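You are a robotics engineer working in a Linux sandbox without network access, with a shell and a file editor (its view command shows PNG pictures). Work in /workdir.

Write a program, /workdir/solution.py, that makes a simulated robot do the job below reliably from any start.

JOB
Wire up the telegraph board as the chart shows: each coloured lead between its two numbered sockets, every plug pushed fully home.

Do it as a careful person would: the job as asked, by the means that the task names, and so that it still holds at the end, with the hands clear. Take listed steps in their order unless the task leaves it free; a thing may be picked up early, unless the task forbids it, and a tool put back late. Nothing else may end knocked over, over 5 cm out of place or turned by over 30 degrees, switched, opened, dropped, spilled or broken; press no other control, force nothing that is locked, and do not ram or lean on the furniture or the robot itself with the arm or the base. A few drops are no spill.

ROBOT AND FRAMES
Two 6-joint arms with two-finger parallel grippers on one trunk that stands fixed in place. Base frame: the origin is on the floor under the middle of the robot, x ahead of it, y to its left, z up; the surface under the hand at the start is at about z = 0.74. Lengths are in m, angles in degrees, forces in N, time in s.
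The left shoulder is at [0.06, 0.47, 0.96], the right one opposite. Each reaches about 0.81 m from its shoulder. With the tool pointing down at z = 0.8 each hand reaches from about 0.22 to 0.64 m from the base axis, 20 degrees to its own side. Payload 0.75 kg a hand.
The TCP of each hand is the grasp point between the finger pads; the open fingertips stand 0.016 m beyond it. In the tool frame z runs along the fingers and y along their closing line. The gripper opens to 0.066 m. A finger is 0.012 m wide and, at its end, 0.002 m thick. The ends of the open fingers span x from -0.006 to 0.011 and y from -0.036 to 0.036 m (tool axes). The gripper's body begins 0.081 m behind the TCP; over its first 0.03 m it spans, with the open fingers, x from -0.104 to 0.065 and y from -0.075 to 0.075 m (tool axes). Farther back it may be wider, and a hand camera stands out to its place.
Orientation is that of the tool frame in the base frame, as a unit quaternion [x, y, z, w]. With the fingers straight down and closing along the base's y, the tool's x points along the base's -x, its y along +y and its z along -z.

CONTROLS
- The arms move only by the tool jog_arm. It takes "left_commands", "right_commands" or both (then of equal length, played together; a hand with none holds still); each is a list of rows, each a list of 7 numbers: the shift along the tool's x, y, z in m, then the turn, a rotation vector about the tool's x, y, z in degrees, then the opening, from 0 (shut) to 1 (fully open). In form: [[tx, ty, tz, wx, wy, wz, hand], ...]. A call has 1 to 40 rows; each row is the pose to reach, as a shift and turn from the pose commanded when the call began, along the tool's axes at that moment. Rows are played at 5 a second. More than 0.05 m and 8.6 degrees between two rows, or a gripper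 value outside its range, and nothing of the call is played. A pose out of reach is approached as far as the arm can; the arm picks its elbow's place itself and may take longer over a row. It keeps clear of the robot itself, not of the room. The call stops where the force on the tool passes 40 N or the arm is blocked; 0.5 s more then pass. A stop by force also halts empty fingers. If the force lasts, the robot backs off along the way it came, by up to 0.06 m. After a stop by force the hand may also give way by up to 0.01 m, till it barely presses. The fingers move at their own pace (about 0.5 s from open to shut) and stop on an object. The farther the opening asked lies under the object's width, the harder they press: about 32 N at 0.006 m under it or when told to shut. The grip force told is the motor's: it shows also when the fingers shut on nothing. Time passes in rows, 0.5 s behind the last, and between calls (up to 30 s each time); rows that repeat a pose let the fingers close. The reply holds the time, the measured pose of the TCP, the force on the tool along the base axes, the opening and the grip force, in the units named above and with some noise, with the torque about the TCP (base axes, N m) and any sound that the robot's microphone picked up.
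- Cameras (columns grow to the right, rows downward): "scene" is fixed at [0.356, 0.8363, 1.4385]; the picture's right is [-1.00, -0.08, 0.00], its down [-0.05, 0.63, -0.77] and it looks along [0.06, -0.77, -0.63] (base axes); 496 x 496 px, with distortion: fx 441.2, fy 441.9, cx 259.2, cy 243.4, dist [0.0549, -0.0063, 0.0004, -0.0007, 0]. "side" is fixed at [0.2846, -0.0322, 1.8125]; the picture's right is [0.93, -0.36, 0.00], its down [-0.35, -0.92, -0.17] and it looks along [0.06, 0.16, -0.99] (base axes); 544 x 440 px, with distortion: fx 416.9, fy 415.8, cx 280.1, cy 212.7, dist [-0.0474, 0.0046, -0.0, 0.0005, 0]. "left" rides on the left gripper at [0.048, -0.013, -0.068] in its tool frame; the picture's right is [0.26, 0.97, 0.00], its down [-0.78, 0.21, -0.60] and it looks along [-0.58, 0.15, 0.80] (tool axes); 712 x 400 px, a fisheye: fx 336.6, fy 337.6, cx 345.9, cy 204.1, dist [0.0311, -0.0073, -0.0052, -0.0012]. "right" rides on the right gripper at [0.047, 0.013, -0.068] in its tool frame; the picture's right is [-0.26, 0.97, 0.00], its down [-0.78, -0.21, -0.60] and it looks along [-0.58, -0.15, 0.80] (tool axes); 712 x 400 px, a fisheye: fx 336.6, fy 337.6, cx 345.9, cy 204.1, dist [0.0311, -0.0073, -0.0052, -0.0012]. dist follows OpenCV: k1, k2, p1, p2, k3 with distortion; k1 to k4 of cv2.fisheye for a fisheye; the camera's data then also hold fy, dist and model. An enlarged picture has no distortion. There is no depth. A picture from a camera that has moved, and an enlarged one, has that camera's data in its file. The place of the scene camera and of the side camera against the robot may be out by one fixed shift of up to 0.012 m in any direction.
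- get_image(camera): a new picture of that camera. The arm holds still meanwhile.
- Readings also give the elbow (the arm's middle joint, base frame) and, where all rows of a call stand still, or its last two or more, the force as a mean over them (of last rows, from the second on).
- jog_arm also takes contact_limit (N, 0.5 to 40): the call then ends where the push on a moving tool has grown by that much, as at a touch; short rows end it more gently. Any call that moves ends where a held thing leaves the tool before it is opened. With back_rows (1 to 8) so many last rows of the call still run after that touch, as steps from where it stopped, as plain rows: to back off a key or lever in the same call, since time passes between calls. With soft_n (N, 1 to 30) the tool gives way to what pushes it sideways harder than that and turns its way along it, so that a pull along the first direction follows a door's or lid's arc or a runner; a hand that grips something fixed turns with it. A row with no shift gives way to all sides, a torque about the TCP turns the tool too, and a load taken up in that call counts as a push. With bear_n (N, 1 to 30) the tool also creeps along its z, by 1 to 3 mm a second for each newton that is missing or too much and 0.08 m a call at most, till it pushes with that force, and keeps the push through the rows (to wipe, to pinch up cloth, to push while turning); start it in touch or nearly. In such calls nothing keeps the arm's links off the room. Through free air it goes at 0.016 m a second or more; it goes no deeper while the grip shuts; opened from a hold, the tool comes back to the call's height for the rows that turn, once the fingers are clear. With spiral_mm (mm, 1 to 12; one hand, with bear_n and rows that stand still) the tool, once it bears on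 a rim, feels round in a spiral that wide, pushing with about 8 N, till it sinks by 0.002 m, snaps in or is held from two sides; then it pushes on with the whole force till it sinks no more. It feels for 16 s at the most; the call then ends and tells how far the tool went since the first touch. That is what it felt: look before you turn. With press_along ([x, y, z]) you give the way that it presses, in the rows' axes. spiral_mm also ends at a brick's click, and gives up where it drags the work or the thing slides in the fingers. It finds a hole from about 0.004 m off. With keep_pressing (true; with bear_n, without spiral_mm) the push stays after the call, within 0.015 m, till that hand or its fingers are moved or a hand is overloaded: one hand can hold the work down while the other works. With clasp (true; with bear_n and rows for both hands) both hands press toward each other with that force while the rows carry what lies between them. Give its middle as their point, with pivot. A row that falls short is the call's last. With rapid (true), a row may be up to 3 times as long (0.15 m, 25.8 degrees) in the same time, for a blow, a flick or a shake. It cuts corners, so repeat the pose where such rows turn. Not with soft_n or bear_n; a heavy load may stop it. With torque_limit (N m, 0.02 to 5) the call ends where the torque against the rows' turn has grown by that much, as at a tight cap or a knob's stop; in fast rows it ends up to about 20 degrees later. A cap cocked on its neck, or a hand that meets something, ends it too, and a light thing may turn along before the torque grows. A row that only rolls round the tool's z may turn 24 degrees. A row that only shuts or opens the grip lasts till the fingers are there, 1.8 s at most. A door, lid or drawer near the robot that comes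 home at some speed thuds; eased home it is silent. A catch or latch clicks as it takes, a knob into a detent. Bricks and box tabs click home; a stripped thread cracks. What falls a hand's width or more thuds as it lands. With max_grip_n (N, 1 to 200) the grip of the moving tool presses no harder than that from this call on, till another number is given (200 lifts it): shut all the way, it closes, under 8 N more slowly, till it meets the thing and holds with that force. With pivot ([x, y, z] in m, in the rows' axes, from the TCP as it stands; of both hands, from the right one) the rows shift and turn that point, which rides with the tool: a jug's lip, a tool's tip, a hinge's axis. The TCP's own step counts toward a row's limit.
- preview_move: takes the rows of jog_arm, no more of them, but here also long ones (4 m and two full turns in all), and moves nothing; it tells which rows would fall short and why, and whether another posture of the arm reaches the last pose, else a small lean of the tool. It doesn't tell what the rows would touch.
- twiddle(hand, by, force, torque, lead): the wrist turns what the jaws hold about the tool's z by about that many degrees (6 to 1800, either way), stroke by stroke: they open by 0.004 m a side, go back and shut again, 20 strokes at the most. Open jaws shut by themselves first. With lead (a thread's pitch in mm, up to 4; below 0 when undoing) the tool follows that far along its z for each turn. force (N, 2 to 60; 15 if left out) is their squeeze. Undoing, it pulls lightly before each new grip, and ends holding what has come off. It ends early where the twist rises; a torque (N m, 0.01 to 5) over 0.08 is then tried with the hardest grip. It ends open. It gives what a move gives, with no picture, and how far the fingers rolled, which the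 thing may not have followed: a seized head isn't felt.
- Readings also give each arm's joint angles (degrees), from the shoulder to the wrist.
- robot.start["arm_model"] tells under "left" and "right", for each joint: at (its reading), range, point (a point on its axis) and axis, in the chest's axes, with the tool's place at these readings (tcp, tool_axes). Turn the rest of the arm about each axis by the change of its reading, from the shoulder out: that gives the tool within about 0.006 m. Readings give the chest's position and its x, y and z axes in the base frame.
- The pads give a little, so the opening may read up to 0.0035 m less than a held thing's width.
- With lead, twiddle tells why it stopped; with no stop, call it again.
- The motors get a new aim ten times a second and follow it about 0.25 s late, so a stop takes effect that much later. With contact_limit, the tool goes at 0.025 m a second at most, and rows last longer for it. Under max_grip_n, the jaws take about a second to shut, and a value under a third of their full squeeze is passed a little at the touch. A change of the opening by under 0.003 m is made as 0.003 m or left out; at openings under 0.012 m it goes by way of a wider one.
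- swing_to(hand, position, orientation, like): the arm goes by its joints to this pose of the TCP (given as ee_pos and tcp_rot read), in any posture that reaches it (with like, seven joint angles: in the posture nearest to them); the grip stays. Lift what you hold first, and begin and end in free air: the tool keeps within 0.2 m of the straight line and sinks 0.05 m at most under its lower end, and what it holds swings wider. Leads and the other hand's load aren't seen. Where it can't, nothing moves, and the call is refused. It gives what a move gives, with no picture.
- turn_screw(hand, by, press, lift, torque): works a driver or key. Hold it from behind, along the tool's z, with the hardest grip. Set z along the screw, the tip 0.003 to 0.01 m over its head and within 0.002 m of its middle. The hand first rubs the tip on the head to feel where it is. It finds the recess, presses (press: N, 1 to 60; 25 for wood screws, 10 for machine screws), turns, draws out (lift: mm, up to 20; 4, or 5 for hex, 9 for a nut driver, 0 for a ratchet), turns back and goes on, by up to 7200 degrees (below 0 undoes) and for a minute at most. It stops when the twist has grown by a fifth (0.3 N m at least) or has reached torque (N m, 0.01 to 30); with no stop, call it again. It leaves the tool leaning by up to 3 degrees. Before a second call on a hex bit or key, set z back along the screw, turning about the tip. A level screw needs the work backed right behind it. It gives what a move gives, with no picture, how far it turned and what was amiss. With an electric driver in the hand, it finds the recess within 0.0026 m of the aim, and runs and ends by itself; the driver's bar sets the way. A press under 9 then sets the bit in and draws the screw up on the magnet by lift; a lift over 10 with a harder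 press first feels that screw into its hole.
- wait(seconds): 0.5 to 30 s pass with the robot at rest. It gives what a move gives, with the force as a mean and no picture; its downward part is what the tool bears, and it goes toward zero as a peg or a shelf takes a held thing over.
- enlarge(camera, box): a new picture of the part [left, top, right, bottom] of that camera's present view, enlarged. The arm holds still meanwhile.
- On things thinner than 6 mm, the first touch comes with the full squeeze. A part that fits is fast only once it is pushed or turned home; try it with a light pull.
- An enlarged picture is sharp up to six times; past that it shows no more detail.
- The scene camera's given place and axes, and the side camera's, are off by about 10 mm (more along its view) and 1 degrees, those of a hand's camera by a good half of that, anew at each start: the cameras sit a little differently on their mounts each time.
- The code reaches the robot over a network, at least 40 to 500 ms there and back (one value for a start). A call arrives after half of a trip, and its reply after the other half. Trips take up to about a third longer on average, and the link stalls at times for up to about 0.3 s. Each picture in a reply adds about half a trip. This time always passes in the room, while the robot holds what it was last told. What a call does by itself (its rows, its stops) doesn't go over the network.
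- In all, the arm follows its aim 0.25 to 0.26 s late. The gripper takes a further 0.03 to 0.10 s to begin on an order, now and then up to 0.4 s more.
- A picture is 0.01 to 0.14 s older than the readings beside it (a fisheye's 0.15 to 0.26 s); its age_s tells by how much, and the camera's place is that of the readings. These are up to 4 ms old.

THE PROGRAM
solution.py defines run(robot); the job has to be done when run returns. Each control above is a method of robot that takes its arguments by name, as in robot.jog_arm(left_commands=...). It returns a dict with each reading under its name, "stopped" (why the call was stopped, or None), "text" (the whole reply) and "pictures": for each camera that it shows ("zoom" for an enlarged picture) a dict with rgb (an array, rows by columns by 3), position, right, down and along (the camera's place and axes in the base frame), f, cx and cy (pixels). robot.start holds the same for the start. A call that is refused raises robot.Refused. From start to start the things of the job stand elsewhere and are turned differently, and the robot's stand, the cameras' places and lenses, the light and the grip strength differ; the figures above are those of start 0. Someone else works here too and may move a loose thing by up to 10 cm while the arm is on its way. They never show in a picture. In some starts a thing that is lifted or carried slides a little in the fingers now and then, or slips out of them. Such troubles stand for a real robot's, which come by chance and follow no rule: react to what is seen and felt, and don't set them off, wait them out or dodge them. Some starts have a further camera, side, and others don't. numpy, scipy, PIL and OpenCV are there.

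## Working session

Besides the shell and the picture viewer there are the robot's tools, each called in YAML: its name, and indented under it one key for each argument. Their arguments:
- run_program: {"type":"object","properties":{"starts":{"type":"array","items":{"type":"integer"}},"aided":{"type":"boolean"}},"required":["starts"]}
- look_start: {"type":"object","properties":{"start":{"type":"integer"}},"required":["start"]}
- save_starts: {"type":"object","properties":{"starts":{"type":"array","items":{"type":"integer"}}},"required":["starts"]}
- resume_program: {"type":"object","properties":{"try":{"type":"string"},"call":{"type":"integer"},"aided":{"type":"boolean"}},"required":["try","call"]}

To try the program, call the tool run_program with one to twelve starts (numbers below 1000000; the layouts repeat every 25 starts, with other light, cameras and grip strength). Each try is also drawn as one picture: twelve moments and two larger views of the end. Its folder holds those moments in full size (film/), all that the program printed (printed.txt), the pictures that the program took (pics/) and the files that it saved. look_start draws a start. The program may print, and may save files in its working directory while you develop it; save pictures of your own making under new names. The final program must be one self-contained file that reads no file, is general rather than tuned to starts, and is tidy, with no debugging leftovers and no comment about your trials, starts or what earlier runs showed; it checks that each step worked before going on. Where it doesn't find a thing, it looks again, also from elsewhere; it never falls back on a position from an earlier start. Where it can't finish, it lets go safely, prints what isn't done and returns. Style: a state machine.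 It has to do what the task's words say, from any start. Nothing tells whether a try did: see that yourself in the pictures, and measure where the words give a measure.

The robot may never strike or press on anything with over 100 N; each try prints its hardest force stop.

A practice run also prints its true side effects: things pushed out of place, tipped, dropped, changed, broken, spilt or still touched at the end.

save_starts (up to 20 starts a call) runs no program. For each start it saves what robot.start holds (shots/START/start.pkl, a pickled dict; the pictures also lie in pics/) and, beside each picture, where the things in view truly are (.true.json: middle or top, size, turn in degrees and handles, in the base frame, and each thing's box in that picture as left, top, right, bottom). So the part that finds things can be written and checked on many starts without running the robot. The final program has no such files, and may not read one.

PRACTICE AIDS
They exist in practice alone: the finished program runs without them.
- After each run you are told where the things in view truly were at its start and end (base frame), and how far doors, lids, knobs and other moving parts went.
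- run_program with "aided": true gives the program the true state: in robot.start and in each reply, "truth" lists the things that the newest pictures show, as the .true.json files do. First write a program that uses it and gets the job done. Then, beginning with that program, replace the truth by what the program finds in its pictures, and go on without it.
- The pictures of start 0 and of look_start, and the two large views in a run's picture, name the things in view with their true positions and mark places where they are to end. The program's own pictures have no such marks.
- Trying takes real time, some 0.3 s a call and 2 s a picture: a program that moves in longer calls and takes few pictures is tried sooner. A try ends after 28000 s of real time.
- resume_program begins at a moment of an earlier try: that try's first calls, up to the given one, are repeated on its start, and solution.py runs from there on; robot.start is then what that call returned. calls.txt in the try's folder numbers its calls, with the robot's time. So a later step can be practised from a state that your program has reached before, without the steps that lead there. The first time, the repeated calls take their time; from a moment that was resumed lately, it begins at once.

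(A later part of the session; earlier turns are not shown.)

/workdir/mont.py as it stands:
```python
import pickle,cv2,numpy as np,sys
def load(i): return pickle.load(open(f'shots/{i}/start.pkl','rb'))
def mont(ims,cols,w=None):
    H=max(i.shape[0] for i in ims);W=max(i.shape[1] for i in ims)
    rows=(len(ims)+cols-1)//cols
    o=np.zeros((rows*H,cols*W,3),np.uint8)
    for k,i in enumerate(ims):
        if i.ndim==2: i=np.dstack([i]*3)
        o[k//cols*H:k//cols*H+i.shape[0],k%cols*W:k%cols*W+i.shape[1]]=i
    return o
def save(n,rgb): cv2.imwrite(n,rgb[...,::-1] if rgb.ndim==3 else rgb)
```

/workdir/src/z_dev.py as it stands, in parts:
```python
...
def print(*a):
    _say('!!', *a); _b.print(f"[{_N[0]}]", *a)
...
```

```bash
cd /workdir && cat src/c_board.py src/z_dev.py; cat mk.sh sm.py
```

```text
# ---------------------------------------------------------------- board and calibration

SOCKET_ROW = np.array([(2 - k // 2) * 0.135 + (0.5 - k % 2) * 0.052 for k in range(10)])
SOCKET_HEIGHT = 0.037
RING_RADIUS, HOLE_RADIUS = 0.0079, 0.003


def table_grey(view):
    """The table's colour in a picture that shows some of it."""
    x, y = np.meshgrid(np.linspace(0.28, 0.6, 60), np.linspace(-0.4, 0.6, 120))
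    points = np.stack([x, y, 0 * x + TABLE_Z], -1)
    rgb = view.sample(view.project(points))[view.shows(points, 0.08)]
    rgb = rgb[(rgb.min(1) > 0.72 * rgb.max(1)) & (rgb.max(1) > 75)]
    return np.median(rgb, 0) if len(rgb) > 100 else view.arm.grey


def brassiness(view, pixels):
    rgb = view.sample(pixels) / view.arm.grey
    return 0.5 * (rgb[..., 0] + rgb[..., 1]) - rgb[..., 2], rgb.mean(-1)


def find_rings(view, face, reach, sizes=(1.0,)):
    """Brass rings within reach of the socket row, as (y, z) on the plane of the board's face."""
    cell, half = 0.0005, int(22 * max(sizes))
    ys = np.arange(SOCKET_ROW[-1] - 2 * reach - 0.012, SOCKET_ROW[0] + 2 * reach + 0.012, cell)
    zs = np.arange(-reach - 0.012, reach + 0.012, cell)
    Y, Z = np.meshgrid(ys, zs)
    pixels = view.project(face.outward(np.stack([0 * Y, Y, Z], -1)))
    yellow, bright = (channel.astype(np.float32) for channel in brassiness(view, pixels))
    radii = [np.hypot(*np.mgrid[-half:half + 1, -half:half + 1]) * cell / size for size in sizes]
    shapes = [cv2.GaussianBlur(((r < RING_RADIUS) & (r > HOLE_RADIUS)).astype(np.float32), (0, 0), 1.5) for r in radii]
    scores = np.array([cv2.matchTemplate(yellow, shape, cv2.TM_CCOEFF_NORMED) for shape in shapes])
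    score = scores.max(0)
    peaks = (score > 0.78) & (score == cv2.dilate(score, np.ones((15, 15))))
    rings = []
    for i, j in np.argwhere(peaks[1:-1, 1:-1]) + 1:
        patch, k = np.s_[i:i + 2 * half + 1, j:j + 2 * half + 1], scores[:, i, j].argmax()
        brass, plate = shapes[k] > 0.8, np.abs(radii[k] - RING_RADIUS - 0.0022) < 0.0008
        brightness = np.median(bright[patch][brass])
        if (view.lens.shows(pixels[patch][radii[k] < RING_RADIUS + 0.001], 1).all()
                and np.median(bright[patch][plate]) < 0.7 * brightness
                and np.median(yellow[patch][brass]) > 0.2 * brightness):
            dy, dz = peak_offset(*score[i, j - 1:j + 2]), peak_offset(*score[i - 1:i + 2, j])
            rings.append((ys[j + half] + dy * cell, zs[i + half] + dz * cell))
    return np.array(rings).reshape(-1, 2)


def number_row(rings, doubt):
    """Number a row of rings that may be seen up to doubt away from its place: {socket: ring}."""
    best = {}
    for trio in itertools.combinations(np.argsort(-rings[:, 0]), 3):
        y, z = rings[list(trio)].T
        if y[0] - y[2] < 0.17:
            continue
        in_line = np.abs(rings[:, 1] - z[0] - (rings[:, 0] - y[0]) * (z[2] - z[0]) / (y[2] - y[0])) < 0.004
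        if not in_line[trio[1]] or in_line.sum() <= len(best):
            continue
        for sockets in itertools.product(*(np.flatnonzero(np.abs(SOCKET_ROW - v) < doubt) for v in y)):
            s = SOCKET_ROW[list(sockets)]
            if not (s[0] > s[1] > s[2] and 0.65 < (y[0] - y[2]) / (s[0] - s[2]) < 1.5):
                continue
            scale, shift, slant = np.linalg.lstsq(np.stack([s, np.ones(3), -s * y], 1), y, rcond=None)[0]
            gaps = np.abs(((scale * SOCKET_ROW + shift) / (1 + slant * SOCKET_ROW))[:, None] - rings[:, 0])
            gaps[:, ~in_line] = 1
            found = {k: gaps[k].argmin() for k in range(10) if gaps[k].min() < 0.003}
            if abs(slant) < 0.9 and len(found) > len(best):
                best = found
    return best


class Board:
    """The board's face, and the arms' calibration, fitted to every sighting of the sockets.

    The face's x points into the sockets, its y along their row, and its origin is the row's middle.
    """

    ARM_SPREAD = np.r_[np.radians([0.8, 0.5, 0.5, 2.5, 1.5, 2.5]), [0.006] * 3, np.radians([0.4] * 3)]
    SPREAD = np.r_[0.1, 0.1, 0.001, 0.3, ARM_SPREAD, ARM_SPREAD]

    def __init__(self, arms):
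        self.arms = arms
        self.expected = np.r_[0.55, 0.1, TABLE_Z + SOCKET_HEIGHT, 0.0, np.zeros(24)]
        self.forget()

    def forget(self):
        self.sightings, self.finger_maps = [], {}
        self.adopt(self.expected)

    def adopt(self, values):
        self.values = values
        self.face = Pose(values[:3], spin(UP * values[3]))
        self.heading = np.degrees(values[3])
        self.table = values[2] - SOCKET_HEIGHT
        for arm, own in zip(self.arms, values[4:].reshape(2, 12)):
            arm.offsets = own[:6]
            arm.mount = Pose(arm.nominal_mount.p + own[6:9], spin(own[9:]) @ arm.nominal_mount.R)

    def socket(self, index):
        """A socket's frame, which is that of a plug seated in it."""
        return Pose(self.face.outward([0, SOCKET_ROW[index], 0]), self.face.R)

    def clearance(self, tool, width):
        """How far a hand keeps off the board, with its base plate and the things on top of it."""
        points = self.face.inward(tool.outward(np.vstack([both_fingers(FINGER_HULL, width), BODY_HULL])))
        steps = np.array([(-0.008, -0.028), (0.0, 0.031), (0.012, 0.103)])
        return np.maximum(steps[:, 0] - points[:, :1], points[:, 2:] - steps[:, 1]).min()

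    def note_sockets(self, view):
        """Keep the sockets that a picture shows; returns their number."""
        if any(arm is view.arm for arm, *_ in self.sightings):
            rings = find_rings(view, self.face, 0.02)
            gaps = np.hypot(SOCKET_ROW[:, None] - rings[:, 0], rings[:, 1])
            found = {k: gaps[k].argmin() for k in range(10) if gaps[k].min(initial=1) < 0.02}
        else:
            rings = find_rings(view, self.face, 0.11, (0.8, 1.0, 1.25))
            found = number_row(rings, 0.065 if self.sightings else 0.2)
            if len(found) < 5 or not (self.sightings or min(found) < 2 and max(found) > 7):
                return 0
        if found:
            points = self.face.outward([[0, *rings[i]] for i in found.values()])
            self.sightings.append((view.arm, view.q, list(found), unit(view.camera.inward(points))))
        return len(found)

    def note_fingers(self, views):
        """Keep each pixel's distance from the open fingers, which are what stays dark in all views."""
        still = np.percentile([view.rgb.mean(-1) for view in views], 75, axis=0).astype(np.float32)
        large = cv2.resize(still, None, fx=4, fy=4, interpolation=cv2.INTER_CUBIC)
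        dark = (large < 0.62 * np.median(still[20:150, 250:450])).astype(np.uint8)
        distance = cv2.distanceTransform(1 - dark, cv2.DIST_L2, 5) - cv2.distanceTransform(dark, cv2.DIST_L2, 5)
        self.finger_maps[views[0].arm] = cv2.GaussianBlur(distance / 4, (0, 0), 1).astype(float)

    def misses(self, values):
        """How far sockets and fingers were seen from where they should be, in about a third of a pixel."""
        self.adopt(values)
        sockets = self.face.outward(SOCKET_ROW[:, None] * [0, 1, 0])
        parts = [1000 * (unit((arm.forward(q + arm.offsets) @ arm.mount).inward(sockets[numbers])) - rays)
                 for arm, q, numbers, rays in self.sightings]
        for arm, distance in self.finger_maps.items():
            pixels = arm.lens.project(arm.mount.inward(both_fingers(FINGER_EDGES, FULL_OPENING)))
            gaps = ndimage.map_coordinates(distance, 4 * pixels[:, ::-1].T + 1.5, order=1, mode="nearest")
            parts.append(0.7 * gaps[:, None] * [1, 0, 0])
        return np.concatenate(parts).ravel()

    def fit(self):
        """Refit everything; returns the typical miss."""
        weights = np.ones_like(self.misses(self.values))
        for _ in range(3):
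            values = least_squares(
                lambda v: np.r_[weights * self.misses(v), 0.6 * (v - self.expected) / self.SPREAD],
                self.values, x_scale=self.SPREAD, max_nfev=6).x
            misses = np.linalg.norm(self.misses(values).reshape(-1, 3), axis=1)
            weights = np.repeat(1 / np.sqrt(1 + (misses / 1.5) ** 2), 3)
        return np.median(misses)


def fit_ring(view, socket, cover):
    """The socket as a close picture shows it, with part of its ring behind the body cover."""
    angles = np.linspace(0, 2 * np.pi, 72, endpoint=False)
    spokes = np.stack([0 * angles, np.cos(angles), np.sin(angles)], 1)
    for reach in (0.004, 0.002, 0.001):
        radii = RING_RADIUS + np.arange(-reach - 0.0005, reach + 0.00055, 0.0001)
        points = socket.outward(radii[:, None] * spokes[:, None])
        yellow, _ = brassiness(view, view.project(points))
        seen = view.shows(points, 0.008) & ~view.behind(cover, points, 0.012)
        drop = (yellow[:, :-6] - yellow[:, 6:]) * (seen[:, :-6] & seen[:, 6:] & (yellow[:, 6:] < 0.6 * yellow[:, :-6]))
        rows = np.flatnonzero(drop.max(1) > max(0.12, 0.5 * drop.max()))
        if len(rows) < 14:
            return None
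        near = np.abs(np.arange(drop.shape[1]) - drop.argmax(1)[:, None]) <= 5
        share = np.maximum(drop - 0.3 * drop.max(1, keepdims=True), 0)[rows] * near[rows]
        edge = socket.outward((share @ radii[3:-3] / share.sum(1))[:, None] * spokes[rows]) - view.camera.p

        def gaps(shift):
            centre = socket.outward(shift) - view.camera.p
            on_face = edge * (centre @ socket.R[:, 0] / (edge @ socket.R[:, 0]))[:, None]
            return (np.linalg.norm(on_face - centre, axis=1) - RING_RADIUS) / 0.0002

        shift = least_squares(lambda v: np.r_[gaps(v), v[0] / 0.00002], np.zeros(3),
                              x_scale=0.001, loss="soft_l1", f_scale=0.5).x
        socket = socket.shifted(socket.R @ shift)
    return socket if (np.abs(gaps(np.zeros(3))) < 1.5).sum() >= 14 else None


# ================= development harness (not part of the final program)
import pickle as _pk, builtins as _b, time as _time, traceback as _tb, os as _os, sys as _sys
_LOG = []; _PICS = {}; _OUT = open("out.txt", "w"); _N = [0]; _SNAP = {}; _J = [None]; _NOTES = {}; _BASE = [0]
np.set_printoptions(precision=1, suppress=True, linewidth=200)
def _say(*a): _b.print(f"[{_N[0]}]", *a, file=_OUT, flush=True)
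def print(*a):
    _say('!!', *a); _b.print(f"[{_N[0]}]", *a)
_call = Link.call
def _logged(self, name, **k):
    r = _call(self, name, **k); _N[0] += 1
    _LOG.append((_N[0], name, k, {a: b for a, b in self.readings.items() if a not in ("pictures", "arm_model")}, r.get("heard"), _sys._getframe(2).f_code.co_name))
    if r.get("heard") and r["heard"] != "snap": _say("HEARD", r["heard"])
    for c, p in r["pictures"].items():
        _PICS[_N[0]] = dict({a: b for a, b in p.items() if a != "rgb"}, cam=k.get("camera"), box=k.get("box"))
    return r
Link.call = _logged
def _mm(v): return np.round(1000 * np.asarray(v), 1)
def _pl(p): return f"{_mm(p.outward(PLUG_MIDDLE)).round()} h{heading_of(p.R[:, 0]):.0f}" if p else None
def _hd(h): return f"{_mm(h.outward(GRIP_POINT))[[0, 2]]} p{np.degrees(np.arcsin(h.R[2, 0])):.1f}"
def _freeze(j):
    def A(a): return a and a.hand
    def PL(p): return p and tuple(p._replace(grip=(A(p.grip.arm), *p.grip[1:4], tuple(p.grip.pinch)), plug=_P(p.plug), spot=_P(p.spot)))
    plan = PL(j.plan)
    return dict(values=j.board.values, arm=A(j.arm), wiring=j.wiring, colour=j.colour, plan=plan, held=_P(j.held), socket=_P(j.socket), home=set(j.home), top=j.uppermost,
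                seated={k: (PL(a), _P(p), _P(s)) for k, (a, p, s) in j.seated.items()}, setbacks=dict(j.setbacks), last={k: list(v) for k, v in j.table.last_seen.items()},
                arms=[(a.grey, a.lead, a.opening) for a in j.arms], clutter=(j.table.clutter * 255).astype(np.uint8)[::2, ::2], ncal=len(j.board.finger_maps))
def _P(p): return p and (p.p, p.R)
def _thaw(j, d):
    def A(h): return h and j.arms[HANDS.index(h)]
    def P(p): return p and Pose(*p)
    j.board.adopt(d['values']); j.arm = A(d['arm']); j.wiring = d['wiring']; j.colour = d['colour']; j.held = P(d['held']); j.socket = P(d['socket']); j.home = set(d['home']); j.uppermost = d.get('top')
    def PL(t): c, plug, g, s, spot = t; return Plan(c, P(plug), Grip(A(g[0]), *g[1:4], Pinch(*g[4]) if len(g) > 4 else PINCHES[0]), s, P(spot))
    j.plan = d['plan'] and PL(d['plan'])
    j.seated = {k: Seat(PL(a), P(p), P(s)) for k, (a, p, s) in d['seated'].items()}; j.setbacks = Counter(d['setbacks']); j.table.last_seen = d['last']
    for a, (g, l, o) in zip(j.arms, d['arms']): a.grey, a.lead, a.opening = g, l, o
    j.table.clutter = cv2.resize(d['clutter'], j.table.SIZE[::-1]).astype(np.float32) / 255
    j.board.finger_maps = {a: None for a in j.arms[:d['ncal']]}
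def _wrap(owner, name, after=None, before=None):
    f = getattr(owner, name) if not isinstance(owner, dict) else owner[name]
    def g(*a, **k):
        memo = before(*a, **k) if before else None
        r = f(*a, **k)
        if after: after(r, memo, *a, **k)
        return r
    g.__name__ = name
    if isinstance(owner, dict): owner[name] = g
    else: setattr(owner, name, g)
class _Stop(Exception): pass
def _state(name):
    def before(j):
        _SNAP[_N[0]] = name, _freeze(j)
        if _DEV.get('stop') and _DEV['stop'](j, name) or _N[0] > _DEV.get('most', 800): raise _Stop()
        if name in ('pick_up', 'lay_down'):
            p = j.plan; g = p.grip
            _say(name, j.colour, g.arm.hand[0], g[1:4], _pl(p.plug), '->', p.socket + 1 if p.spot is None else _pl(p.spot), f'cost {p.cost:.1f}')
        elif name == 'study_chart':
            _say('face', _mm(j.board.face.p), round(j.board.heading, 2))
        elif name in ('recover', 'inspect', 'finish', 'draw_free'): _say(name)
    _wrap(Job, name, None, before)
for _n in 'calibrate study_chart choose_lead find_plug pick_up draw_free lay_down insert confirm inspect recover finish'.split(): _state(_n)
_LAST = {}
def _fitted(r, m, view, guess, colour, prior):
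    _LAST.setdefault('fits', []).append(r); _NOTES.setdefault(_N[0], []).append((prior.__name__, colour, _P(guess), _P(r[0]), r[1]))
_wrap(globals(), 'fit_plug', _fitted)
def _ring(r, m, view, socket, cover):
    _LAST['ring'] = r and _mm(socket.inward(r.p)); _NOTES.setdefault(_N[0], []).append(('ring', None, _P(socket), _P(r), 0))
_wrap(globals(), 'fit_ring', _ring)
_wrap(Job, 'measure_hold', lambda r, m, j: _say('  hold', _hd(m), '->', _hd(j.held), f"ag {max(n[4] for n in _NOTES[_N[0]]):.2f}/{len(_NOTES[_N[0]])}"), lambda j: j.held)
_wrap(Job, 'plug_in', lambda r, m, j, i: _say('  gap', i + 1, r and _mm(-r.p[0]), r and np.degrees(r.R[1:, 0]), 'ag', round(max(float(f[1]) for f in _LAST['fits'][-3:]), 2), 'ring', _LAST['ring']))
_wrap(Job, 'grasp', lambda r, m, j, plug: _say('  grasp', j.plan.grip.pinch[:2], 'w', j.arm.width, 'off', _mm(m.outward(GRIP_POINT)), 'plug dz', _mm(plug.outward(PLUG_MIDDLE)[2] - j.board.table - PLUG_RADIUS), 'open', _mm(_LAST['open'])),
      lambda j, plug: (_LAST.update(open=j.arm.width), j.arm.pose.inverse() @ plug)[1])
_TR = []
def _creep(r, m, arm, point, goal, way, step, turn=None): _TR.append((step, arm.pose.outward(point), None, arm.force, goal, way))
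_wrap(Arm, 'creep', _creep)
_wrap(Arm, 'press', lambda r, m, arm, point, force, turn: _TR.append((None, arm.pose.outward(_J[0].held.outward(PIN_TIP)), force, arm.force)))
def _pushed(r, m, j, aim):
    socket = j.socket
    T = np.array([socket.inward(t[1]) for t in _TR]); k = sum(t[0] is not None for t in _TR); e = np.argmin(np.abs(T[:, 0] + 0.0005))
    _say('  push', j.plan.socket + 1, 'aim', _mm(aim[1:]), 'IN' if r else 'JAM', 'snap' if j.plan.socket in j.home else 'SILENT', 'n', k, len(T) - k, 'ring', _LAST['ring'], 'entry', _mm(T[e]), 'idle', _TR[max(k - 3, 0)][3][0].round(),
         ' '.join(f'{1000 * p[0]:.1f}/{t[3][0]:.0f}' for p, t in zip(T[max(k - 1, 0):], _TR[max(k - 1, 0):])))
_wrap(Job, 'push', _pushed, lambda j, aim: _TR.clear())
def _lowered(r, m, j, *a):
    if _DEV.get('lower'): _say('  lower', [(float(_mm(t[0])), float(_mm(t[5] @ (t[4] - t[1])))) for t in _TR])
_wrap(Job, 'lower', _lowered, lambda j, *a: _TR.clear())
def _watch(r, m, arm, *a, **k):
    if _sys._getframe(2).f_code.co_name == 'draw_free':
        if _DEV.get('film') == 1 or _DEV.get('film') and k.get('pause'): arm.link.call('get_image', camera='scene')
_wrap(Arm, 'move', _watch)
def run(robot):
    t = _time.process_time(); first = None
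    try:
        if 'resume' in _DEV:
            now = robot.start; src = _DEV['resume']
            old = _pk.load(open(f'/workdir/runs/{src[0]}/log.pkl', 'rb'))
            robot.start = old['start']; j = Job(robot); j.link.readings.update(now)
            name, d = old['snap'][src[1]]; _thaw(j, d); _N[0] = src[1]
            for a in j.arms: a.read_joints()
            j.calibrate = getattr(j, src[2] if len(src) > 2 else name)
            if _DEV.get('prepare'): _DEV['prepare'](j)
        else: j = Job(robot)
        _J[0] = j; j.run()
    except _Stop: pass
    except Exception:
        _say(_tb.format_exc()); _b.print(_tb.format_exc()[-1200:])
    finally:
        _say("cpu", _time.process_time() - t, 'home', sorted(k + 1 for k in _J[0].home), 't', _J[0].link.readings['t'])
        st = dict(robot.start); st['pictures'] = {h: dict(st['pictures'][h], rgb=np.zeros(st['pictures'][h]['rgb'].shape[:2], bool)) for h in HANDS}
        _pk.dump(dict(log=_LOG, pics=_PICS, start=st, snap=_SNAP, notes=_NOTES), open("log.pkl", "wb"))
cd /workdir; (cat src/[a-w]_*.py; echo; echo "_DEV = dict($1)"; cat src/z_dev.py) > solution.py; python3 -c "import ast;ast.parse(open('solution.py').read())"
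import sys,glob,re
for a in sys.argv[1:]:
    for d in sorted(glob.glob(f'/workdir/runs/{a}*')):
        L=open(d+'/out.txt').read().splitlines()
        print(d.split('/')[-1], 'relays',sum(' lay_down ' in l for l in L),'|',L[-1][:110])
        for l in L:
            if re.search(r"!!|JAM|SILENT|HEARD|'cord'|'pin'|Trace|Error|gap \d+ None",l): print('   ',l[:190])
```

```bash
cd /workdir && python3 sm.py 025_start43 025_start38 | cut -c1-230 | head -70; grep -n "blue" runs/025_start43/out.txt | head -12; cat dbg.py dbg2.py tr.py
```

```text
025_start43 relays 2 | [610] cpu 183.393920749 home [1, 2, 3, 4, 5, 7, 8, 9, 10] t 1213.4
    [213]   grasp ('cord', -0.04) w 0.0017 off [-20.1  -0.8  21.2] plug dz 0.4 open 17.4
    [295] !! pick_up: the plug does not lie as planned
    [304] !! pick_up: the plug does not lie as planned
    [313] !! pick_up: the plug does not lie as planned
    [322] !! pick_up: the plug does not lie as planned
    [507] !! pick_up: the plug does not lie as planned
    [516] !! pick_up: the plug does not lie as planned
    [525] !! pick_up: the plug does not lie as planned
    [534] !! pick_up: the plug does not lie as planned
    [543] !! pick_up: the plug does not lie as planned
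    [552] !! pick_up: the plug does not lie as planned
    [561] !! pick_up: the plug does not lie as planned
    [570] !! pick_up: the plug does not lie as planned
    [579] !! pick_up: the plug does not lie as planned
    [588] !! pick_up: the plug does not lie as planned
    [610] !! Not done: the blue plug is not home in socket 6.
025_start38 relays 5 | [1010] cpu 168.973447998 home [1, 2, 3, 4, 6, 7, 8, 9, 10] t 1384.7
    [109] !! find_plug: no white plug was found within reach
    [132] !! find_plug: no white plug was found within reach
    [155] !! find_plug: no white plug was found within reach
    [178] !! find_plug: no white plug was found within reach
    [201] !! find_plug: no white plug was found within reach
    [217] !! pick_up: the plug does not sit in the fingers as it should
    [325]   push 8 aim [0. 0.] JAM SILENT n 7 3 ring [-0.   0.1 -0.1] entry [ 0.7 -0.4 -0.6] idle 6.0 1.9/12 2.0/8 2.1/15 2.3/21
    [565]   push 7 aim [0. 0.] IN SILENT n 8 7 ring [ 0.   0.  -0.5] entry [-1.7  0.   0.6] idle 5.0 4.2/7 5.5/6 6.8/12 7.4/15 10.7/13 11.9/16 12.2/21 12.6/20
    [585]   push 7 aim [0. 0.] IN SILENT n 0 6 ring [-0.   0.1  0.1] entry [10.8 -1.   0.4] idle 12.0 10.9/12 10.8/14 11.0/20 11.9/21 12.0/26 11.8/24
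    [601]   push 7 aim [0. 0.] IN SILENT n 0 5 ring [-0.   0.1  0.1] entry [11.  -1.9  0.7] idle 13.0 11.1/13 11.0/15 11.1/16 11.2/20 11.2/26
    [626]   push 7 aim [0. 0.] IN SILENT n 0 11 ring [-0.  -0.1  0. ] entry [11.4 -1.  -0. ] idle 8.0 11.4/8 11.4/12 11.4/15 11.5/22 11.8/28 11.7/26 11.8/21 11.7/6 11.9/10 12.0/16 11.9/22
    [646]   push 7 aim [0. 0.] IN SILENT n 0 6 ring None entry [10.8 -0.7  0.3] idle 11.0 11.0/11 10.8/17 10.9/19 12.0/21 12.4/27 12.5/29
    [667] !! confirm: the plug does not go home in socket 7
    [682] HEARD thud
    [719] !! pick_up: the plug does not lie as planned
    [736] !! pick_up: the fingers shut to 13.3 mm, which is not a plug
    [774]   push 5 aim [0. 0.] IN SILENT n 8 11 ring [0.  0.1 0. ] entry [-1.3  0.1  0.4] idle 7.0 3.4/13 4.2/13 7.5/10 8.3/18 8.6/20 10.2/17 10.6/22 11.8/31 12.0/27 12.4/18 12.7/24 13.0/29
    [795]   push 5 aim [0. 0.] IN SILENT n 0 10 ring [-0.  -0.1  0.2] entry [11.  -1.2 -0.1] idle 13.0 11.1/13 11.0/18 11.0/14 11.6/22 11.2/29 11.3/28 11.4/20 11.4/24 11.8/30 12.1/38
    [836]   push 5 aim [0. 0.] IN SILENT n 0 10 ring None entry [ 9.8 -1.  -0.2] idle 10.0 9.8/10 10.2/20 10.6/15 11.5/21 11.3/32 11.3/28 11.5/20 11.3/23 11.6/30 11.8/36
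    [858]   push 5 aim [0. 0.] IN SILENT n 0 9 ring None entry [10.7 -0.6 -0.3] idle 9.0 10.7/9 10.8/17 10.9/19 11.2/24 11.0/33 11.1/29 11.2/21 11.5/24 12.3/30
    [873]   push 5 aim [0. 0.] IN SILENT n 0 4 ring None entry [10.2 -0.4 -0.2] idle 14.0 10.2/14 10.4/15 10.5/21 11.5/24
    [875] !! confirm: the plug does not go home in socket 5
    [935]   push 5 aim [0. 0.] IN SILENT n 0 9 ring None entry [11.7 -1.7 -0.2] idle 15.0 11.8/15 11.7/18 11.9/22 12.4/21 12.4/32 12.5/27 12.7/20 12.7/24 13.7/31
    [958]   push 5 aim [0. 0.] IN SILENT n 0 10 ring None entry [11.3 -0.6 -0.2] idle 8.0 11.3/8 11.4/18 11.4/17 12.2/22 11.9/31 12.0/27 12.0/18 12.0/24 14.1/27 14.4/30
    [973]   push 5 aim [0. 0.] IN SILENT n 0 4 ring None entry [ 9.9 -0.5 -0.3] idle 11.0 9.9/11 10.5/14 11.6/20 11.6/24
    [988]   push 5 aim [0. 0.] IN SILENT n 0 4 ring None entry [10.3 -1.1 -0.2] idle 10.0 10.3/10 10.7/13 11.5/19 12.3/25
    [1008]   push 5 aim [0. 0.] IN SILENT n 0 9 ring None entry [11.7 -1.2  0.5] idle 14.0 11.7/14 11.7/13 11.8/22 12.1/20 11.7/30 11.9/28 12.1/14 12.1/23 12.6/27
    [1010] !! confirm: the plug does not go home in socket 5
28:[204] pick_up blue r (22, 0, 0) [ 454. -188.  747.] h-30 -> 9 cost 0.0
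31:[221] lay_down blue r (22, 0, 0) [ 454. -188.  748.] h-32 -> [ 462. -238.  747.] h0 cost 0.3
32:[230] pick_up blue r (22, 0, 0) [ 469. -236.  747.] h10 -> 9 cost 0.1
38:[269] pick_up blue r (22, 0, 180) [459. -98. 748.] h163 -> [383. -51. 747.] h-30 cost 2.6
41:[281] lay_down blue r (22, 0, 180) [452. -95. 765.] h166 -> [383. -51. 747.] h-30 cost 2.6
42:[292] pick_up blue r (8, 0, 0) [424. -54. 747.] h-149 -> [381. -18. 747.] h0 cost 2.0
45:[301] pick_up blue r (8, 0, 0) [423. -53. 748.] h-147 -> [381. -18. 747.] h0 cost 2.0
48:[310] pick_up blue r (8, 0, 0) [423. -53. 748.] h-147 -> [381. -18. 747.] h0 cost 2.0
51:[319] pick_up blue r (8, 0, 0) [423. -53. 748.] h-148 -> [381. -18. 747.] h0 cost 2.0
80:[504] pick_up blue r (8, 0, 0) [424. -53. 748.] h-148 -> [381. -18. 747.] h0 cost 2.0
83:[513] pick_up blue r (8, 0, 0) [424. -54. 748.] h-147 -> [381. -18. 747.] h0 cost 2.0
86:[522] pick_up blue r (8, 0, 0) [424. -54. 748.] h-148 -> [381. -18. 747.] h0 cost 2.0
import sys,time,glob,pickle,os
exec(''.join(open(f).read() for f in sorted(glob.glob('/workdir/src/[a-w]_*.py'))))
from mont import *
np.set_printoptions(precision=1,suppress=True,linewidth=220)
class Fake: pass
def flip(a): return np.ascontiguousarray(a[::-1,::-1]).astype(np.uint8)
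class Run:
    def __init__(s,name):
        s.dir=sorted(glob.glob(f'/workdir/runs/{name}*'))[0]; s.d=pickle.load(open(s.dir+'/log.pkl','rb'))
        r=Fake(); r.start=s.d['start']; s.job=Job(r); s.log={l[0]:l for l in s.d['log']}
        files=[f for f in sorted(glob.glob(s.dir+'/pics/*.png'),key=lambda f:int(os.path.basename(f).split('_')[0])) if not os.path.basename(f).startswith('000')]
        s.files=dict(zip(sorted(s.d['pics']),files[-len(s.d['pics']):])); s.notes=s.d['notes']
    def at(s,n):
        k=max(k for k in s.d['snap'] if k<n); name,d=s.d['snap'][k]; j=s.job
        j.board.adopt(d['values']); j.link.readings.update(s.log[n][3]); j.wiring=d['wiring']; j.colour=d['colour']; j.seated=d['seated']
        j.table.clutter=cv2.resize(d['clutter'], j.table.SIZE[::-1]).astype(np.float32)/255
        for a,(g,l,o) in zip(j.arms,d['arms']): a.grey=g; a.read_joints()
        j.arm=d['arm'] and j.arms[HANDS.index(d['arm'])]
        return d
    def view(s,n):
        s.at(n); p=dict(s.d['pics'][n]); p['rgb']=cv2.imread(s.files[n])[...,::-1].copy()
        return View(s.job.arms[HANDS.index(p['cam'])],p)
    def draw(s,n,scale=1.0):
        v=s.view(n); im=v.rgb.astype(np.uint8).copy()
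        for note in s.notes.get(n,[]):
            if note[0]=='push': continue
            kind,colour,g,r,ag=note
            for P,c in ((g,(255,0,255)),(r,(0,255,255))):
                if not P or (kind=='lying' and P is g): continue
                P=Pose(*P)
                if kind=='ring':
                    a=np.linspace(0,6.283,40); px=v.project(P.outward(RING_RADIUS*np.stack([0*a,np.cos(a),np.sin(a)],1))); px=np.vstack([px,v.project(P.p)])
                else: px=np.vstack([outline(v,P)[1][::2],v.project(P.outward(PIN_TIP))])
                for q in px: cv2.circle(im,tuple(int(round(x)) for x in q),2 if v.lens.k is None else 0,c,-1)
        im=flip(im)
        if scale!=1: im=cv2.resize(im,None,fx=scale,fy=scale,interpolation=cv2.INTER_AREA)
        cv2.putText(im,f'{n} {s.log[n][5]}',(5,20),0,0.6,(255,0,255),2); return im
if __name__=='__main__':
    R=Run(sys.argv[1]); ns=[]
    for a in sys.argv[4:]:
        if a.isdigit(): ns.append(int(a))
        elif '-' in a: lo,hi=map(int,a.split('-')); ns+=[n for n in R.files if lo<=n<=hi]
        else: ns+=[n for n in R.files if R.log[n][5]==a]
    save('/workdir/v/s.png',mont([R.draw(n,float(sys.argv[3])) for n in ns],int(sys.argv[2])))
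from dbg import *
ims=[]
for a in sys.argv[3:]:
    name,ns=a.split(':'); R=Run(name)
    for b in ns.split(','):
        if b.isdigit(): L=[int(b)]
        elif '-' in b: lo,hi=map(int,b.split('-')); L=[n for n in R.files if lo<=n<=hi]
        else: L=[n for n in R.files if R.log[n][5]==b]
        for n in L:
            im=R.draw(n,float(sys.argv[2])); cv2.putText(im,name[-7:],(5,42),0,0.6,(255,0,255),2); ims.append(im)
save('/workdir/v/s.png',mont(ims,int(sys.argv[1])))
from dbg import *
R=Run(sys.argv[1])
for a in sys.argv[2:]:
    lo,hi=map(int,a.split('-'))
    m=max(n for n in R.notes if n<=lo and R.notes[n][-1][0]=='ring'); R.at(m); v=R.view(m); arm=v.arm
    held=squeezed(v.tool.inverse()@Pose(*R.notes[m][0][3])); ring=R.notes[m][-1]; sock=Pose(*(ring[3] or ring[2]))
    for n in range(lo,hi+1):
        R.at(n); l=R.log[n]; rows=l[2].get(arm.hand+'_commands')
        P=sock.inverse()@arm.pose@held
        print(n,l[5],1000*P.outward(PIN_TIP),'ax',np.degrees(P.R[1:,0]),'cmd',rows and 1000*(sock.R.T@arm.pose.R@np.array(rows[-1][:3])),'F',arm.reading('ft_force'),round(float(np.linalg.norm(arm.reading('ft_force')))),'T',arm.reading('ft_torque'),arm.width,l[4] or '')
    print(np.degrees(arm.q))
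```

```bash
cd /workdir && grep -n "push\|gap\|hold" runs/025_start38/out.txt | cut -c1-220 | sed -n 1,75p
```

```text
4:[57]   hold [ 4.8 10.8] p22.4 -> [ 4.9 11. ] p23.2 ag 0.95/1
6:[66]   hold [ 4.9 11. ] p23.2 -> [ 5.  10.9] p23.1 ag 1.00/1
7:[82]   push 1 aim [0. 0.] IN snap n 7 8 ring [-0.   0.5  1. ] entry [-1.   0.5 -0.5] idle 6.0 2.7/13 3.2/9 5.2/10 6.6/14 7.5/18 9.6/16 10.9/21 12.4/25 12.8/24
8:[85]   gap 1 0.3 [0.4 0.2] ag 1.0 ring None
26:[245]   hold [ 6.2 11.9] p22.8 -> [ 5.  11.1] p22.0 ag 0.86/2
31:[272]   hold [ 4.7 12.8] p22.3 -> [ 5.7 10.8] p22.8 ag 0.87/1
32:[275]   hold [ 5.7 10.8] p22.8 -> [ 5.8 11. ] p20.5 ag 0.90/1
33:[290]   push 10 aim [0. 0.] IN snap n 7 7 ring [ 0.   0.2 -0.1] entry [ 0.9 -0.1  0.5] idle 6.0 3.2/13 6.6/5 8.0/10 8.7/14 9.8/20 11.0/21 13.8/24 14.6/25
34:[293]   gap 10 -0.5 [ 0.1 -0.8] ag 0.95 ring [-0.  0.  0.]
37:[311]   hold [-1.9 17.3] p35.1 -> [-2.3 16.1] p35.8 ag 0.67/6
38:[314]   hold [-2.3 16.1] p35.8 -> [-2.  15.7] p35.7 ag 0.87/1
39:[325]   push 8 aim [0. 0.] JAM SILENT n 7 3 ring [-0.   0.1 -0.1] entry [ 0.7 -0.4 -0.6] idle 6.0 1.9/12 2.0/8 2.1/15 2.3/21
40:[327]   hold [-2.  15.7] p35.7 -> [-2.  15.3] p34.7 ag 0.89/1
41:[341]   push 8 aim [0. 0.] IN snap n 7 6 ring [-0.  -0.   0.2] entry [ 0.6 -0.2 -0.1] idle 5.0 4.0/6 7.0/4 9.2/10 10.0/13 11.4/15 14.2/12 15.2/22
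42:[344]   gap 8 0.2 [-0.6 -0.5] ag 0.94 ring [-0.  -0.9 -0.3]
45:[361]   hold [ 6.5 11. ] p22.5 -> [ 4.8 10.7] p23.0 ag 0.87/1
47:[370]   hold [ 4.8 10.7] p23.0 -> [ 4.8 10.7] p23.1 ag 1.00/1
48:[386]   push 9 aim [0. 0.] IN snap n 6 9 ring [ 0.   0.1 -0.2] entry [ 0.2 -0.  -0.5] idle 6.0 1.5/10 3.0/10 3.3/12 5.3/14 7.6/14 8.7/20 9.0/20 12.0/14 13.3/22 14.1/27
49:[389]   gap 9 0.1 [-0.4  0.1] ag 0.98 ring [-0.   0.1  0.3]
52:[402]   hold [ 5.6 11.5] p22.7 -> [-10.1  16. ] p24.3 ag 0.70/6
56:[425]   hold [ 4.9 11.8] p22.1 -> [ 4.7 11.1] p22.6 ag 0.89/1
60:[448]   hold [ 5.  11.1] p22.0 -> [ 4.4 10.6] p23.0 ag 0.92/1
64:[471]   hold [ 2.3 14.2] p22.0 -> [-1.2 13.6] p25.9 ag 0.89/1
65:[475]   hold [-1.2 13.6] p25.9 -> [-1.5 13.7] p26.9 ag 1.00/1
66:[490]   push 6 aim [0. 0.] IN snap n 7 7 ring [0.  0.2 0.2] entry [-1.5 -0.7  0.1] idle 7.0 3.9/10 4.9/10 7.0/10 8.5/11 9.7/19 10.5/15 13.6/22 14.5/26
67:[493]   gap 6 0.4 [0.2 0.1] ag 1.0 ring [-0.  -0.2  0.1]
70:[505]   hold [ 5.6 11.3] p18.2 -> [ 3.9 10.4] p18.6 ag 0.97/1
72:[515]   hold [ 3.9 10.4] p18.6 -> [ 4.1 10.2] p18.8 ag 1.00/1
73:[530]   push 4 aim [0. 0.] IN snap n 6 8 ring [0.  0.3 0.3] entry [ 0.4  0.7 -0.8] idle 7.0 0.9/10 3.1/7 5.1/10 7.0/11 8.3/12 9.6/20 11.1/16 13.8/18 13.8/30
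74:[533]   gap 4 0.2 [0.4 0.3] ag 1.0 ring [-0.  0.  0.]
77:[546]   hold [ 5.6 15.2] p35.6 -> [ 2.4 16.9] p37.7 ag 0.88/4
78:[549]   hold [ 2.4 16.9] p37.7 -> [ 4.6 13.9] p37.3 ag 1.00/1
79:[565]   push 7 aim [0. 0.] IN SILENT n 8 7 ring [ 0.   0.  -0.5] entry [-1.7  0.   0.6] idle 5.0 4.2/7 5.5/6 6.8/12 7.4/15 10.7/13 11.9/16 12.2/21 12.6/20
80:[568]   gap 7 2.3 [-2.1 -0.4] ag 1.0 ring [-0.   0.1  0.1]
81:[585]   push 7 aim [0. 0.] IN SILENT n 0 6 ring [-0.   0.1  0.1] entry [10.8 -1.   0.4] idle 12.0 10.9/12 10.8/14 11.0/20 11.9/21 12.0/26 11.8/24
82:[588]   gap 7 2.1 [ 0.1 -0.7] ag 1.0 ring [-0.   0.1  0.1]
83:[601]   push 7 aim [0. 0.] IN SILENT n 0 5 ring [-0.   0.1  0.1] entry [11.  -1.9  0.7] idle 13.0 11.1/13 11.0/15 11.1/16 11.2/20 11.2/26
84:[604]   gap 7 2.1 [ 0.4 -0.7] ag 1.0 ring [-0.  -0.1  0. ]
85:[626]   push 7 aim [0. 0.] IN SILENT n 0 11 ring [-0.  -0.1  0. ] entry [11.4 -1.  -0. ] idle 8.0 11.4/8 11.4/12 11.4/15 11.5/22 11.8/28 11.7/26 11.8/21 11.7/6 11.9/10 12.0/16 11.9/22
86:[629]   gap 7 2.5 [2.1 0.2] ag 0.96 ring None
87:[646]   push 7 aim [0. 0.] IN SILENT n 0 6 ring None entry [10.8 -0.7  0.3] idle 11.0 11.0/11 10.8/17 10.9/19 12.0/21 12.4/27 12.5/29
88:[649]   gap 7 1.5 [ 0.1 -1.1] ag 1.0 ring [-0.   0.1  0.1]
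89:[665]   push 7 aim [0. 0.] IN snap n 0 5 ring [-0.   0.1  0.1] entry [11.8 -0.8 -0.1] idle 12.0 11.8/12 12.0/15 12.0/17 12.7/19 13.3/26
94:[681]   hold [ 4.  12.3] p22.3 -> [ 2.3 12.8] p24.4 ag 0.83/6
97:[690]   hold [ 2.3 12.8] p24.4 -> [ 4.4 11.9] p22.6 ag 1.00/1
98:[710]   push 2 aim [0. 0.] IN snap n 7 12 ring [-0.   0.5  0.6] entry [0.1 1.  0.7] idle 6.0 1.9/11 3.5/9 3.9/11 6.2/12 7.0/13 8.2/17 10.1/21 10.2/26 10.4/26 10.6/23 12.4/18 13.7/26 13.9/22
99:[713]   gap 2 0.2 [0.7 0.1] ag 0.96 ring None
108:[751]   hold [ 5.2 12.1] p22.7 -> [ 5.8 10.8] p23.3 ag 1.00/1
109:[754]   hold [ 5.8 10.8] p23.3 -> [ 6.1 10.2] p24.5 ag 1.00/1
110:[774]   push 5 aim [0. 0.] IN SILENT n 8 11 ring [0.  0.1 0. ] entry [-1.3  0.1  0.4] idle 7.0 3.4/13 4.2/13 7.5/10 8.3/18 8.6/20 10.2/17 10.6/22 11.8/31 12.0/27 12.4/18 12.7/24 13.0/29
111:[777]   gap 5 2.3 [-0.3 -0.2] ag 0.99 ring [-0.  -0.1  0.2]
112:[795]   push 5 aim [0. 0.] IN SILENT n 0 10 ring [-0.  -0.1  0.2] entry [11.  -1.2 -0.1] idle 13.0 11.1/13 11.0/18 11.0/14 11.6/22 11.2/29 11.3/28 11.4/20 11.4/24 11.8/30 12.1/38
113:[798]   gap 5 3.7 [ 0.1 -0.9] ag 0.97 ring None
114:[814]   push 5 aim [0. 0.] IN snap n 0 5 ring None entry [ 9.6 -0.4 -0.3] idle 9.0 9.6/9 10.3/16 11.1/18 11.3/22 11.3/30
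115:[817]   gap 5 3.6 [-0.6 -0.5] ag 0.97 ring None
116:[836]   push 5 aim [0. 0.] IN SILENT n 0 10 ring None entry [ 9.8 -1.  -0.2] idle 10.0 9.8/10 10.2/20 10.6/15 11.5/21 11.3/32 11.3/28 11.5/20 11.3/23 11.6/30 11.8/36
117:[839]   gap 5 2.8 [-0.3 -0.5] ag 0.98 ring None
118:[858]   push 5 aim [0. 0.] IN SILENT n 0 9 ring None entry [10.7 -0.6 -0.3] idle 9.0 10.7/9 10.8/17 10.9/19 11.2/24 11.0/33 11.1/29 11.2/21 11.5/24 12.3/30
119:[861]   gap 5 3.1 [ 0.1 -0.4] ag 0.97 ring None
120:[873]   push 5 aim [0. 0.] IN SILENT n 0 4 ring None entry [10.2 -0.4 -0.2] idle 14.0 10.2/14 10.4/15 10.5/21 11.5/24
125:[887]   hold [ 4.  11.7] p22.4 -> [ 3.6 11.8] p23.8 ag 0.97/1
126:[890]   hold [ 3.6 11.8] p23.8 -> [ 4.1 11.4] p23.8 ag 0.99/1
127:[904]   push 3 aim [0. 0.] IN snap n 6 7 ring [0.  0.5 0.6] entry [-2.1 -0.  -0.3] idle 5.0 2.3/10 3.9/9 5.4/11 7.1/12 8.3/19 9.3/21 12.1/11 13.0/20
128:[907]   gap 3 0.3 [-0.   0.4] ag 1.0 ring None
130:[909]   gap 1 0.3 [1.4 0.2] ag 0.93 ring None
131:[911]   gap 2 -0.2 [ 0.9 -0.4] ag 1.0 ring [-0.  -0.2  0.3]
132:[913]   gap 3 0.3 [-0.3  0.3] ag 1.0 ring [-0.  -0.1  0.1]
133:[915]   gap 4 -0.4 [2.  0.2] ag 1.0 ring [-0.  -0.1  0.4]
134:[917]   gap 5 1.8 [-0.1 -0.2] ag 0.99 ring None
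135:[918]   gap 5 1.8 [-0.  -0.2] ag 0.99 ring None
136:[935]   push 5 aim [0. 0.] IN SILENT n 0 9 ring None entry [11.7 -1.7 -0.2] idle 15.0 11.8/15 11.7/18 11.9/22 12.4/21 12.4/32 12.5/27 12.7/20 12.7/24 13.7/31
137:[938]   gap 5 2.0 [ 1.1 -0.3] ag 0.99 ring None
138:[958]   push 5 aim [0. 0.] IN SILENT n 0 10 ring None entry [11.3 -0.6 -0.2] idle 8.0 11.3/8 11.4/18 11.4/17 12.2/22 11.9/31 12.0/27 12.0/18 12.0/24 14.1/27 14.4/30
139:[961]   gap 5 3.4 [ 0.7 -0.5] ag 0.96 ring None
140:[973]   push 5 aim [0. 0.] IN SILENT n 0 4 ring None entry [ 9.9 -0.5 -0.3] idle 11.0 9.9/11 10.5/14 11.6/20 11.6/24
```

```bash
cd /workdir && python3 tr.py 025_start38 554-566 757-775 2>&1 | cut -c1-200; python3 - <<'E'
import pickle
d=pickle.load(open('/workdir/runs/025_start38/log.pkl','rb'))
for l in d['log']:
    if l[3].get('stopped') and l[1]=='jog_arm': print(l[0],l[3]['stopped'],l[3]['left_ft_force'],l[3]['left_grasp_force'])
print([ (l[0],l[3]['left_grasp_force'],l[3]['right_grasp_force']) for l in d['log'] if l[0] in (70,325,560,770)])
E
```

```text
554 nudge [-3.8 -0.5 -0.1] ax [-0.2  0.1] cmd [0.7 0.7 0.4] F [-4.2, 5.1, 2.6] 7 T [-0.05, -0.03, -0.08] 0.0117 
555 nudge [-1.7  0.   0.6] ax [-0.2  0.1] cmd [ 3.   0.4 -0.1] F [-4.9, 7.6, 3.2] 10 T [-0.05, -0.08, -0.06] 0.0117 
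556 nudge [ 1.4  0.8 -0.3] ax [-0.1  0. ] cmd [ 2.9  0.1 -0.6] F [-5.9, 7.4, 3.0] 10 T [-0.1, -0.04, -0.08] 0.0117 
557 nudge [ 4.2 -1.3  0.5] ax [-0.3  0.2] cmd [ 3.  -0.4  0. ] F [-7.0, 9.3, 4.1] 12 T [-0.14, -0.08, -0.14] 0.0117 
558 nudge [ 5.5 -0.4  0.8] ax [-0.3  0.4] cmd [17.6 16.9  1.6] F [-6.4, 1.4, 1.9] 7 T [0.01, 0.11, -0.01] 0.0117 
559 nudge [ 6.8 -0.5  1.2] ax [-0.2  0.1] cmd [11.5  7.5  3.8] F [-11.7, 5.6, 1.4] 13 T [-0.18, 0.14, -0.24] 0.0117 
560 nudge [ 7.4 -1.   1.3] ax [-0.5  0.2] cmd [16.1 14.6  1. ] F [-14.9, 3.5, -0.7] 15 T [-0.01, 0.14, -0.18] 0.0117 
561 nudge [10.7 -0.4  2.5] ax [0.1 1.4] cmd [11.1 10.3 -0.9] F [-12.6, -3.2, -1.3] 13 T [0.08, 0.37, -0.03] 0.0117 
562 nudge [11.9 -0.6  2.7] ax [0.2 1.7] cmd [4.2 1.3 1.9] F [-15.5, -2.3, -0.1] 16 T [0.16, 0.4, 0.04] 0.0117 
563 nudge [12.2 -0.6  1.8] ax [-1.1  0.1] cmd [3.6 0.3 2.6] F [-20.7, 4.5, -1.8] 21 T [-0.1, -0.17, -0.28] 0.0117 
564 nudge [12.6 -0.8  1.7] ax [ 1.4 -0.6] cmd [ 3.   5.3 -5. ] F [-20.1, 3.7, 1.6] 21 T [-0.28, 0.28, -0.33] 0.0117 
565 nudge [14.6 -0.5  0.1] ax [-0.1  0.1] cmd [ 4.4  3.9 -0.1] F [-2.9, 5.7, 2.2] 7 T [-0.22, -0.05, -0.07] 0.0117 
566 set_fingers [14.  -0.6 -0.3] ax [-0.1 -0. ] cmd [0. 0. 0.] F [-3.8, 2.9, 1.2] 5 T [0.12, 0.03, 0.06] 0.0257 
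[ 51.9  56.   62.3 -41.4  30.4  86. ]
757 nudge [-5.  -0.8  0.2] ax [-0.2 -0.1] cmd [3.4 0.3 0.2] F [-6.6, 6.0, 1.2] 9 T [-0.13, -0.14, -0.11] 0.0117 
758 nudge [-4.9 -0.6 -0.2] ax [-0.2 -0.2] cmd [ 0.7  0.5 -0.2] F [-6.8, 6.4, 2.6] 10 T [-0.08, -0.1, -0.05] 0.0117 
759 nudge [-1.3  0.1  0.4] ax [-0.1 -0.1] cmd [ 3.   0.5 -0. ] F [-7.0, 6.4, 2.1] 10 T [-0.17, -0.17, -0.09] 0.0117 
760 nudge [ 1.7 -0.1 -0.3] ax [-0.1 -0.2] cmd [ 3.   0.  -0.4] F [-7.3, 7.2, 1.7] 10 T [-0.16, -0.14, -0.11] 0.0117 
761 nudge [ 3.  -0.3 -0.8] ax [-0.1 -0.2] cmd [3.  0.1 0.1] F [-6.4, 4.3, 3.4] 8 T [0.12, 0.17, 0.09] 0.0117 
762 nudge [ 3.4 -0.5 -0.8] ax [ 0.1 -0.1] cmd [3.  0.4 0.4] F [-12.8, 9.8, 4.3] 17 T [-0.11, -0.14, -0.04] 0.0117 
763 nudge [ 4.2 -0.8 -0.6] ax [-0.4 -0.4] cmd [7.7 9.3 1.6] F [-12.9, 6.6, 3.1] 15 T [0.0, 0.01, -0.07] 0.0117 
764 nudge [ 7.5 -0.4 -0.2] ax [-0.3  0.3] cmd [10.4  7.9  4.1] F [-9.6, 1.1, -2.0] 10 T [0.12, 0.35, 0.06] 0.0117 
765 nudge [ 8.3 -0.9 -0.2] ax [-0.2  0.4] cmd [4.7 1.2 1.5] F [-17.9, 8.1, 1.3] 20 T [-0.14, 0.08, -0.06] 0.0117 
766 nudge [ 8.6 -1.  -0.1] ax [-0.5  0.3] cmd [ 9.6 10.9  0.6] F [-20.2, 6.6, -0.1] 21 T [0.16, 0.2, -0.04] 0.0117 
767 nudge [10.2 -1.2 -0. ] ax [0.7 1.1] cmd [ 6.5  7.3 -0.4] F [-17.2, -2.0, 3.1] 18 T [0.22, 0.54, 0.16] 0.0117 
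768 nudge [10.6 -1.6 -0.1] ax [0.2 1.7] cmd [ 3.1 -5.7  6.4] F [-22.3, 0.7, 9.0] 24 T [0.21, 0.66, 0.26] 0.0117 
769 nudge [11.8 -1.9 -0.1] ax [-0.7  0.3] cmd [ 5.3 -7.1 11.7] F [-31.2, 15.1, -6.2] 35 T [0.11, 0.25, -0.08] 0.0117 
770 nudge [12.  -1.7  0.1] ax [ 0.4 -0.2] cmd [ -2.6  10.8 -11.4] F [-27.4, 8.0, -2.2] 29 T [0.02, 0.13, -0.22] 0.0117 
771 nudge [12.4 -1.7 -0.1] ax [-0.1 -0.2] cmd [-2.6  4.  -7. ] F [-18.4, -0.8, 4.5] 19 T [0.37, 0.21, 0.12] 0.0117 
772 nudge [12.7 -1.8 -0.3] ax [ 0.2 -0.1] cmd [ 6.8 -0.9  7. ] F [-24.4, 3.3, 6.1] 25 T [0.19, 0.36, 0.22] 0.0117 
773 nudge [13.  -2.1 -0.8] ax [-0.   0.4] cmd [9.6 3.  7.9] F [-29.1, 0.4, 7.5] 30 T [0.29, 0.67, 0.39] 0.012 
774 nudge [12.8 -0.8 -0.3] ax [-0.2  0.1] cmd [ 6.2 -5.2 10.4] F [-2.3, 1.1, 5.5] 6 T [-0.14, -0.22, -0.06] 0.0117 
775 set_fingers [11.3 -4.5  0.2] ax [-0.7  0.4] cmd [0. 0. 0.] F [0.8, -0.8, 1.4] 2 T [0.15, 0.17, 0.14] 0.0257 
[ 43.4  47.8  72.3 -28.   45.5  57.2]
565 stopped in row 1 (left hand): the arm was blocked; the commanded pose is now the measured one [-2.9, 5.7, 2.2] 32.9
585 stopped in row 1 (left hand): the arm was blocked; the commanded pose is now the measured one [-3.8, 7.1, 3.2] 33.2
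601 stopped in row 1 (left hand): the arm was blocked; the commanded pose is now the measured one [-4.9, 7.2, 1.8] 32.7
646 stopped in row 1 (left hand): the arm was blocked; the commanded pose is now the measured one [-4.7, 6.6, 4.1] 32.9
774 stopped in row 1 (left hand): the force on the tool passed its limit at 44 N (the readings are from after the stop); the commanded pose is now the measured one [-2.3, 1.1, 5.5] 33.4
795 stopped in row 1 (left hand): the arm was blocked; the commanded pose is now the measured one [-2.9, 1.5, 5.6] 33.5
836 stopped in row 1 (left hand): the arm was blocked; the commanded pose is now the measured one [-3.0, 1.5, 6.8] 33.5
858 stopped in row 1 (left hand): the force on the tool passed its limit at 44 N (the readings are from after the stop); the commanded pose is now the measured one [-3.2, 3.4, 6.5] 33.0
873 stopped in row 1 (left hand): the force on the tool passed its limit at 40 N (the readings are from after the stop); the commanded pose is now the measured one [-0.4, 0.0, 5.1] 33.4
935 stopped in row 1 (left hand): the force on the tool passed its limit at 44 N (the readings are from after the stop); the commanded pose is now the measured one [-2.1, 1.9, 5.9] 33.0
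958 stopped in row 1 (left hand): the force on the tool passed its limit at 40 N (the readings are from after the stop); the commanded pose is now the measured one [-1.5, 2.0, 5.0] 32.7
973 stopped in row 1 (left hand): the force on the tool passed its limit at 40 N (the readings are from after the stop); the commanded pose is now the measured one [-2.9, 1.1, 5.3] 32.8
988 stopped in row 1 (left hand): the force on the tool passed its limit at 40 N (the readings are from after the stop); the commanded pose is now the measured one [-2.1, 0.8, 5.9] 33.4
1008 stopped in row 1 (left hand): the force on the tool passed its limit at 41 N (the readings are from after the stop); the commanded pose is now the measured one [-3.6, 0.2, 5.7] 32.9
[(70, 33.0, 0.0), (325, 0.2, 33.3), (560, 33.2, 0.0), (770, 32.7, 0.2)]
```

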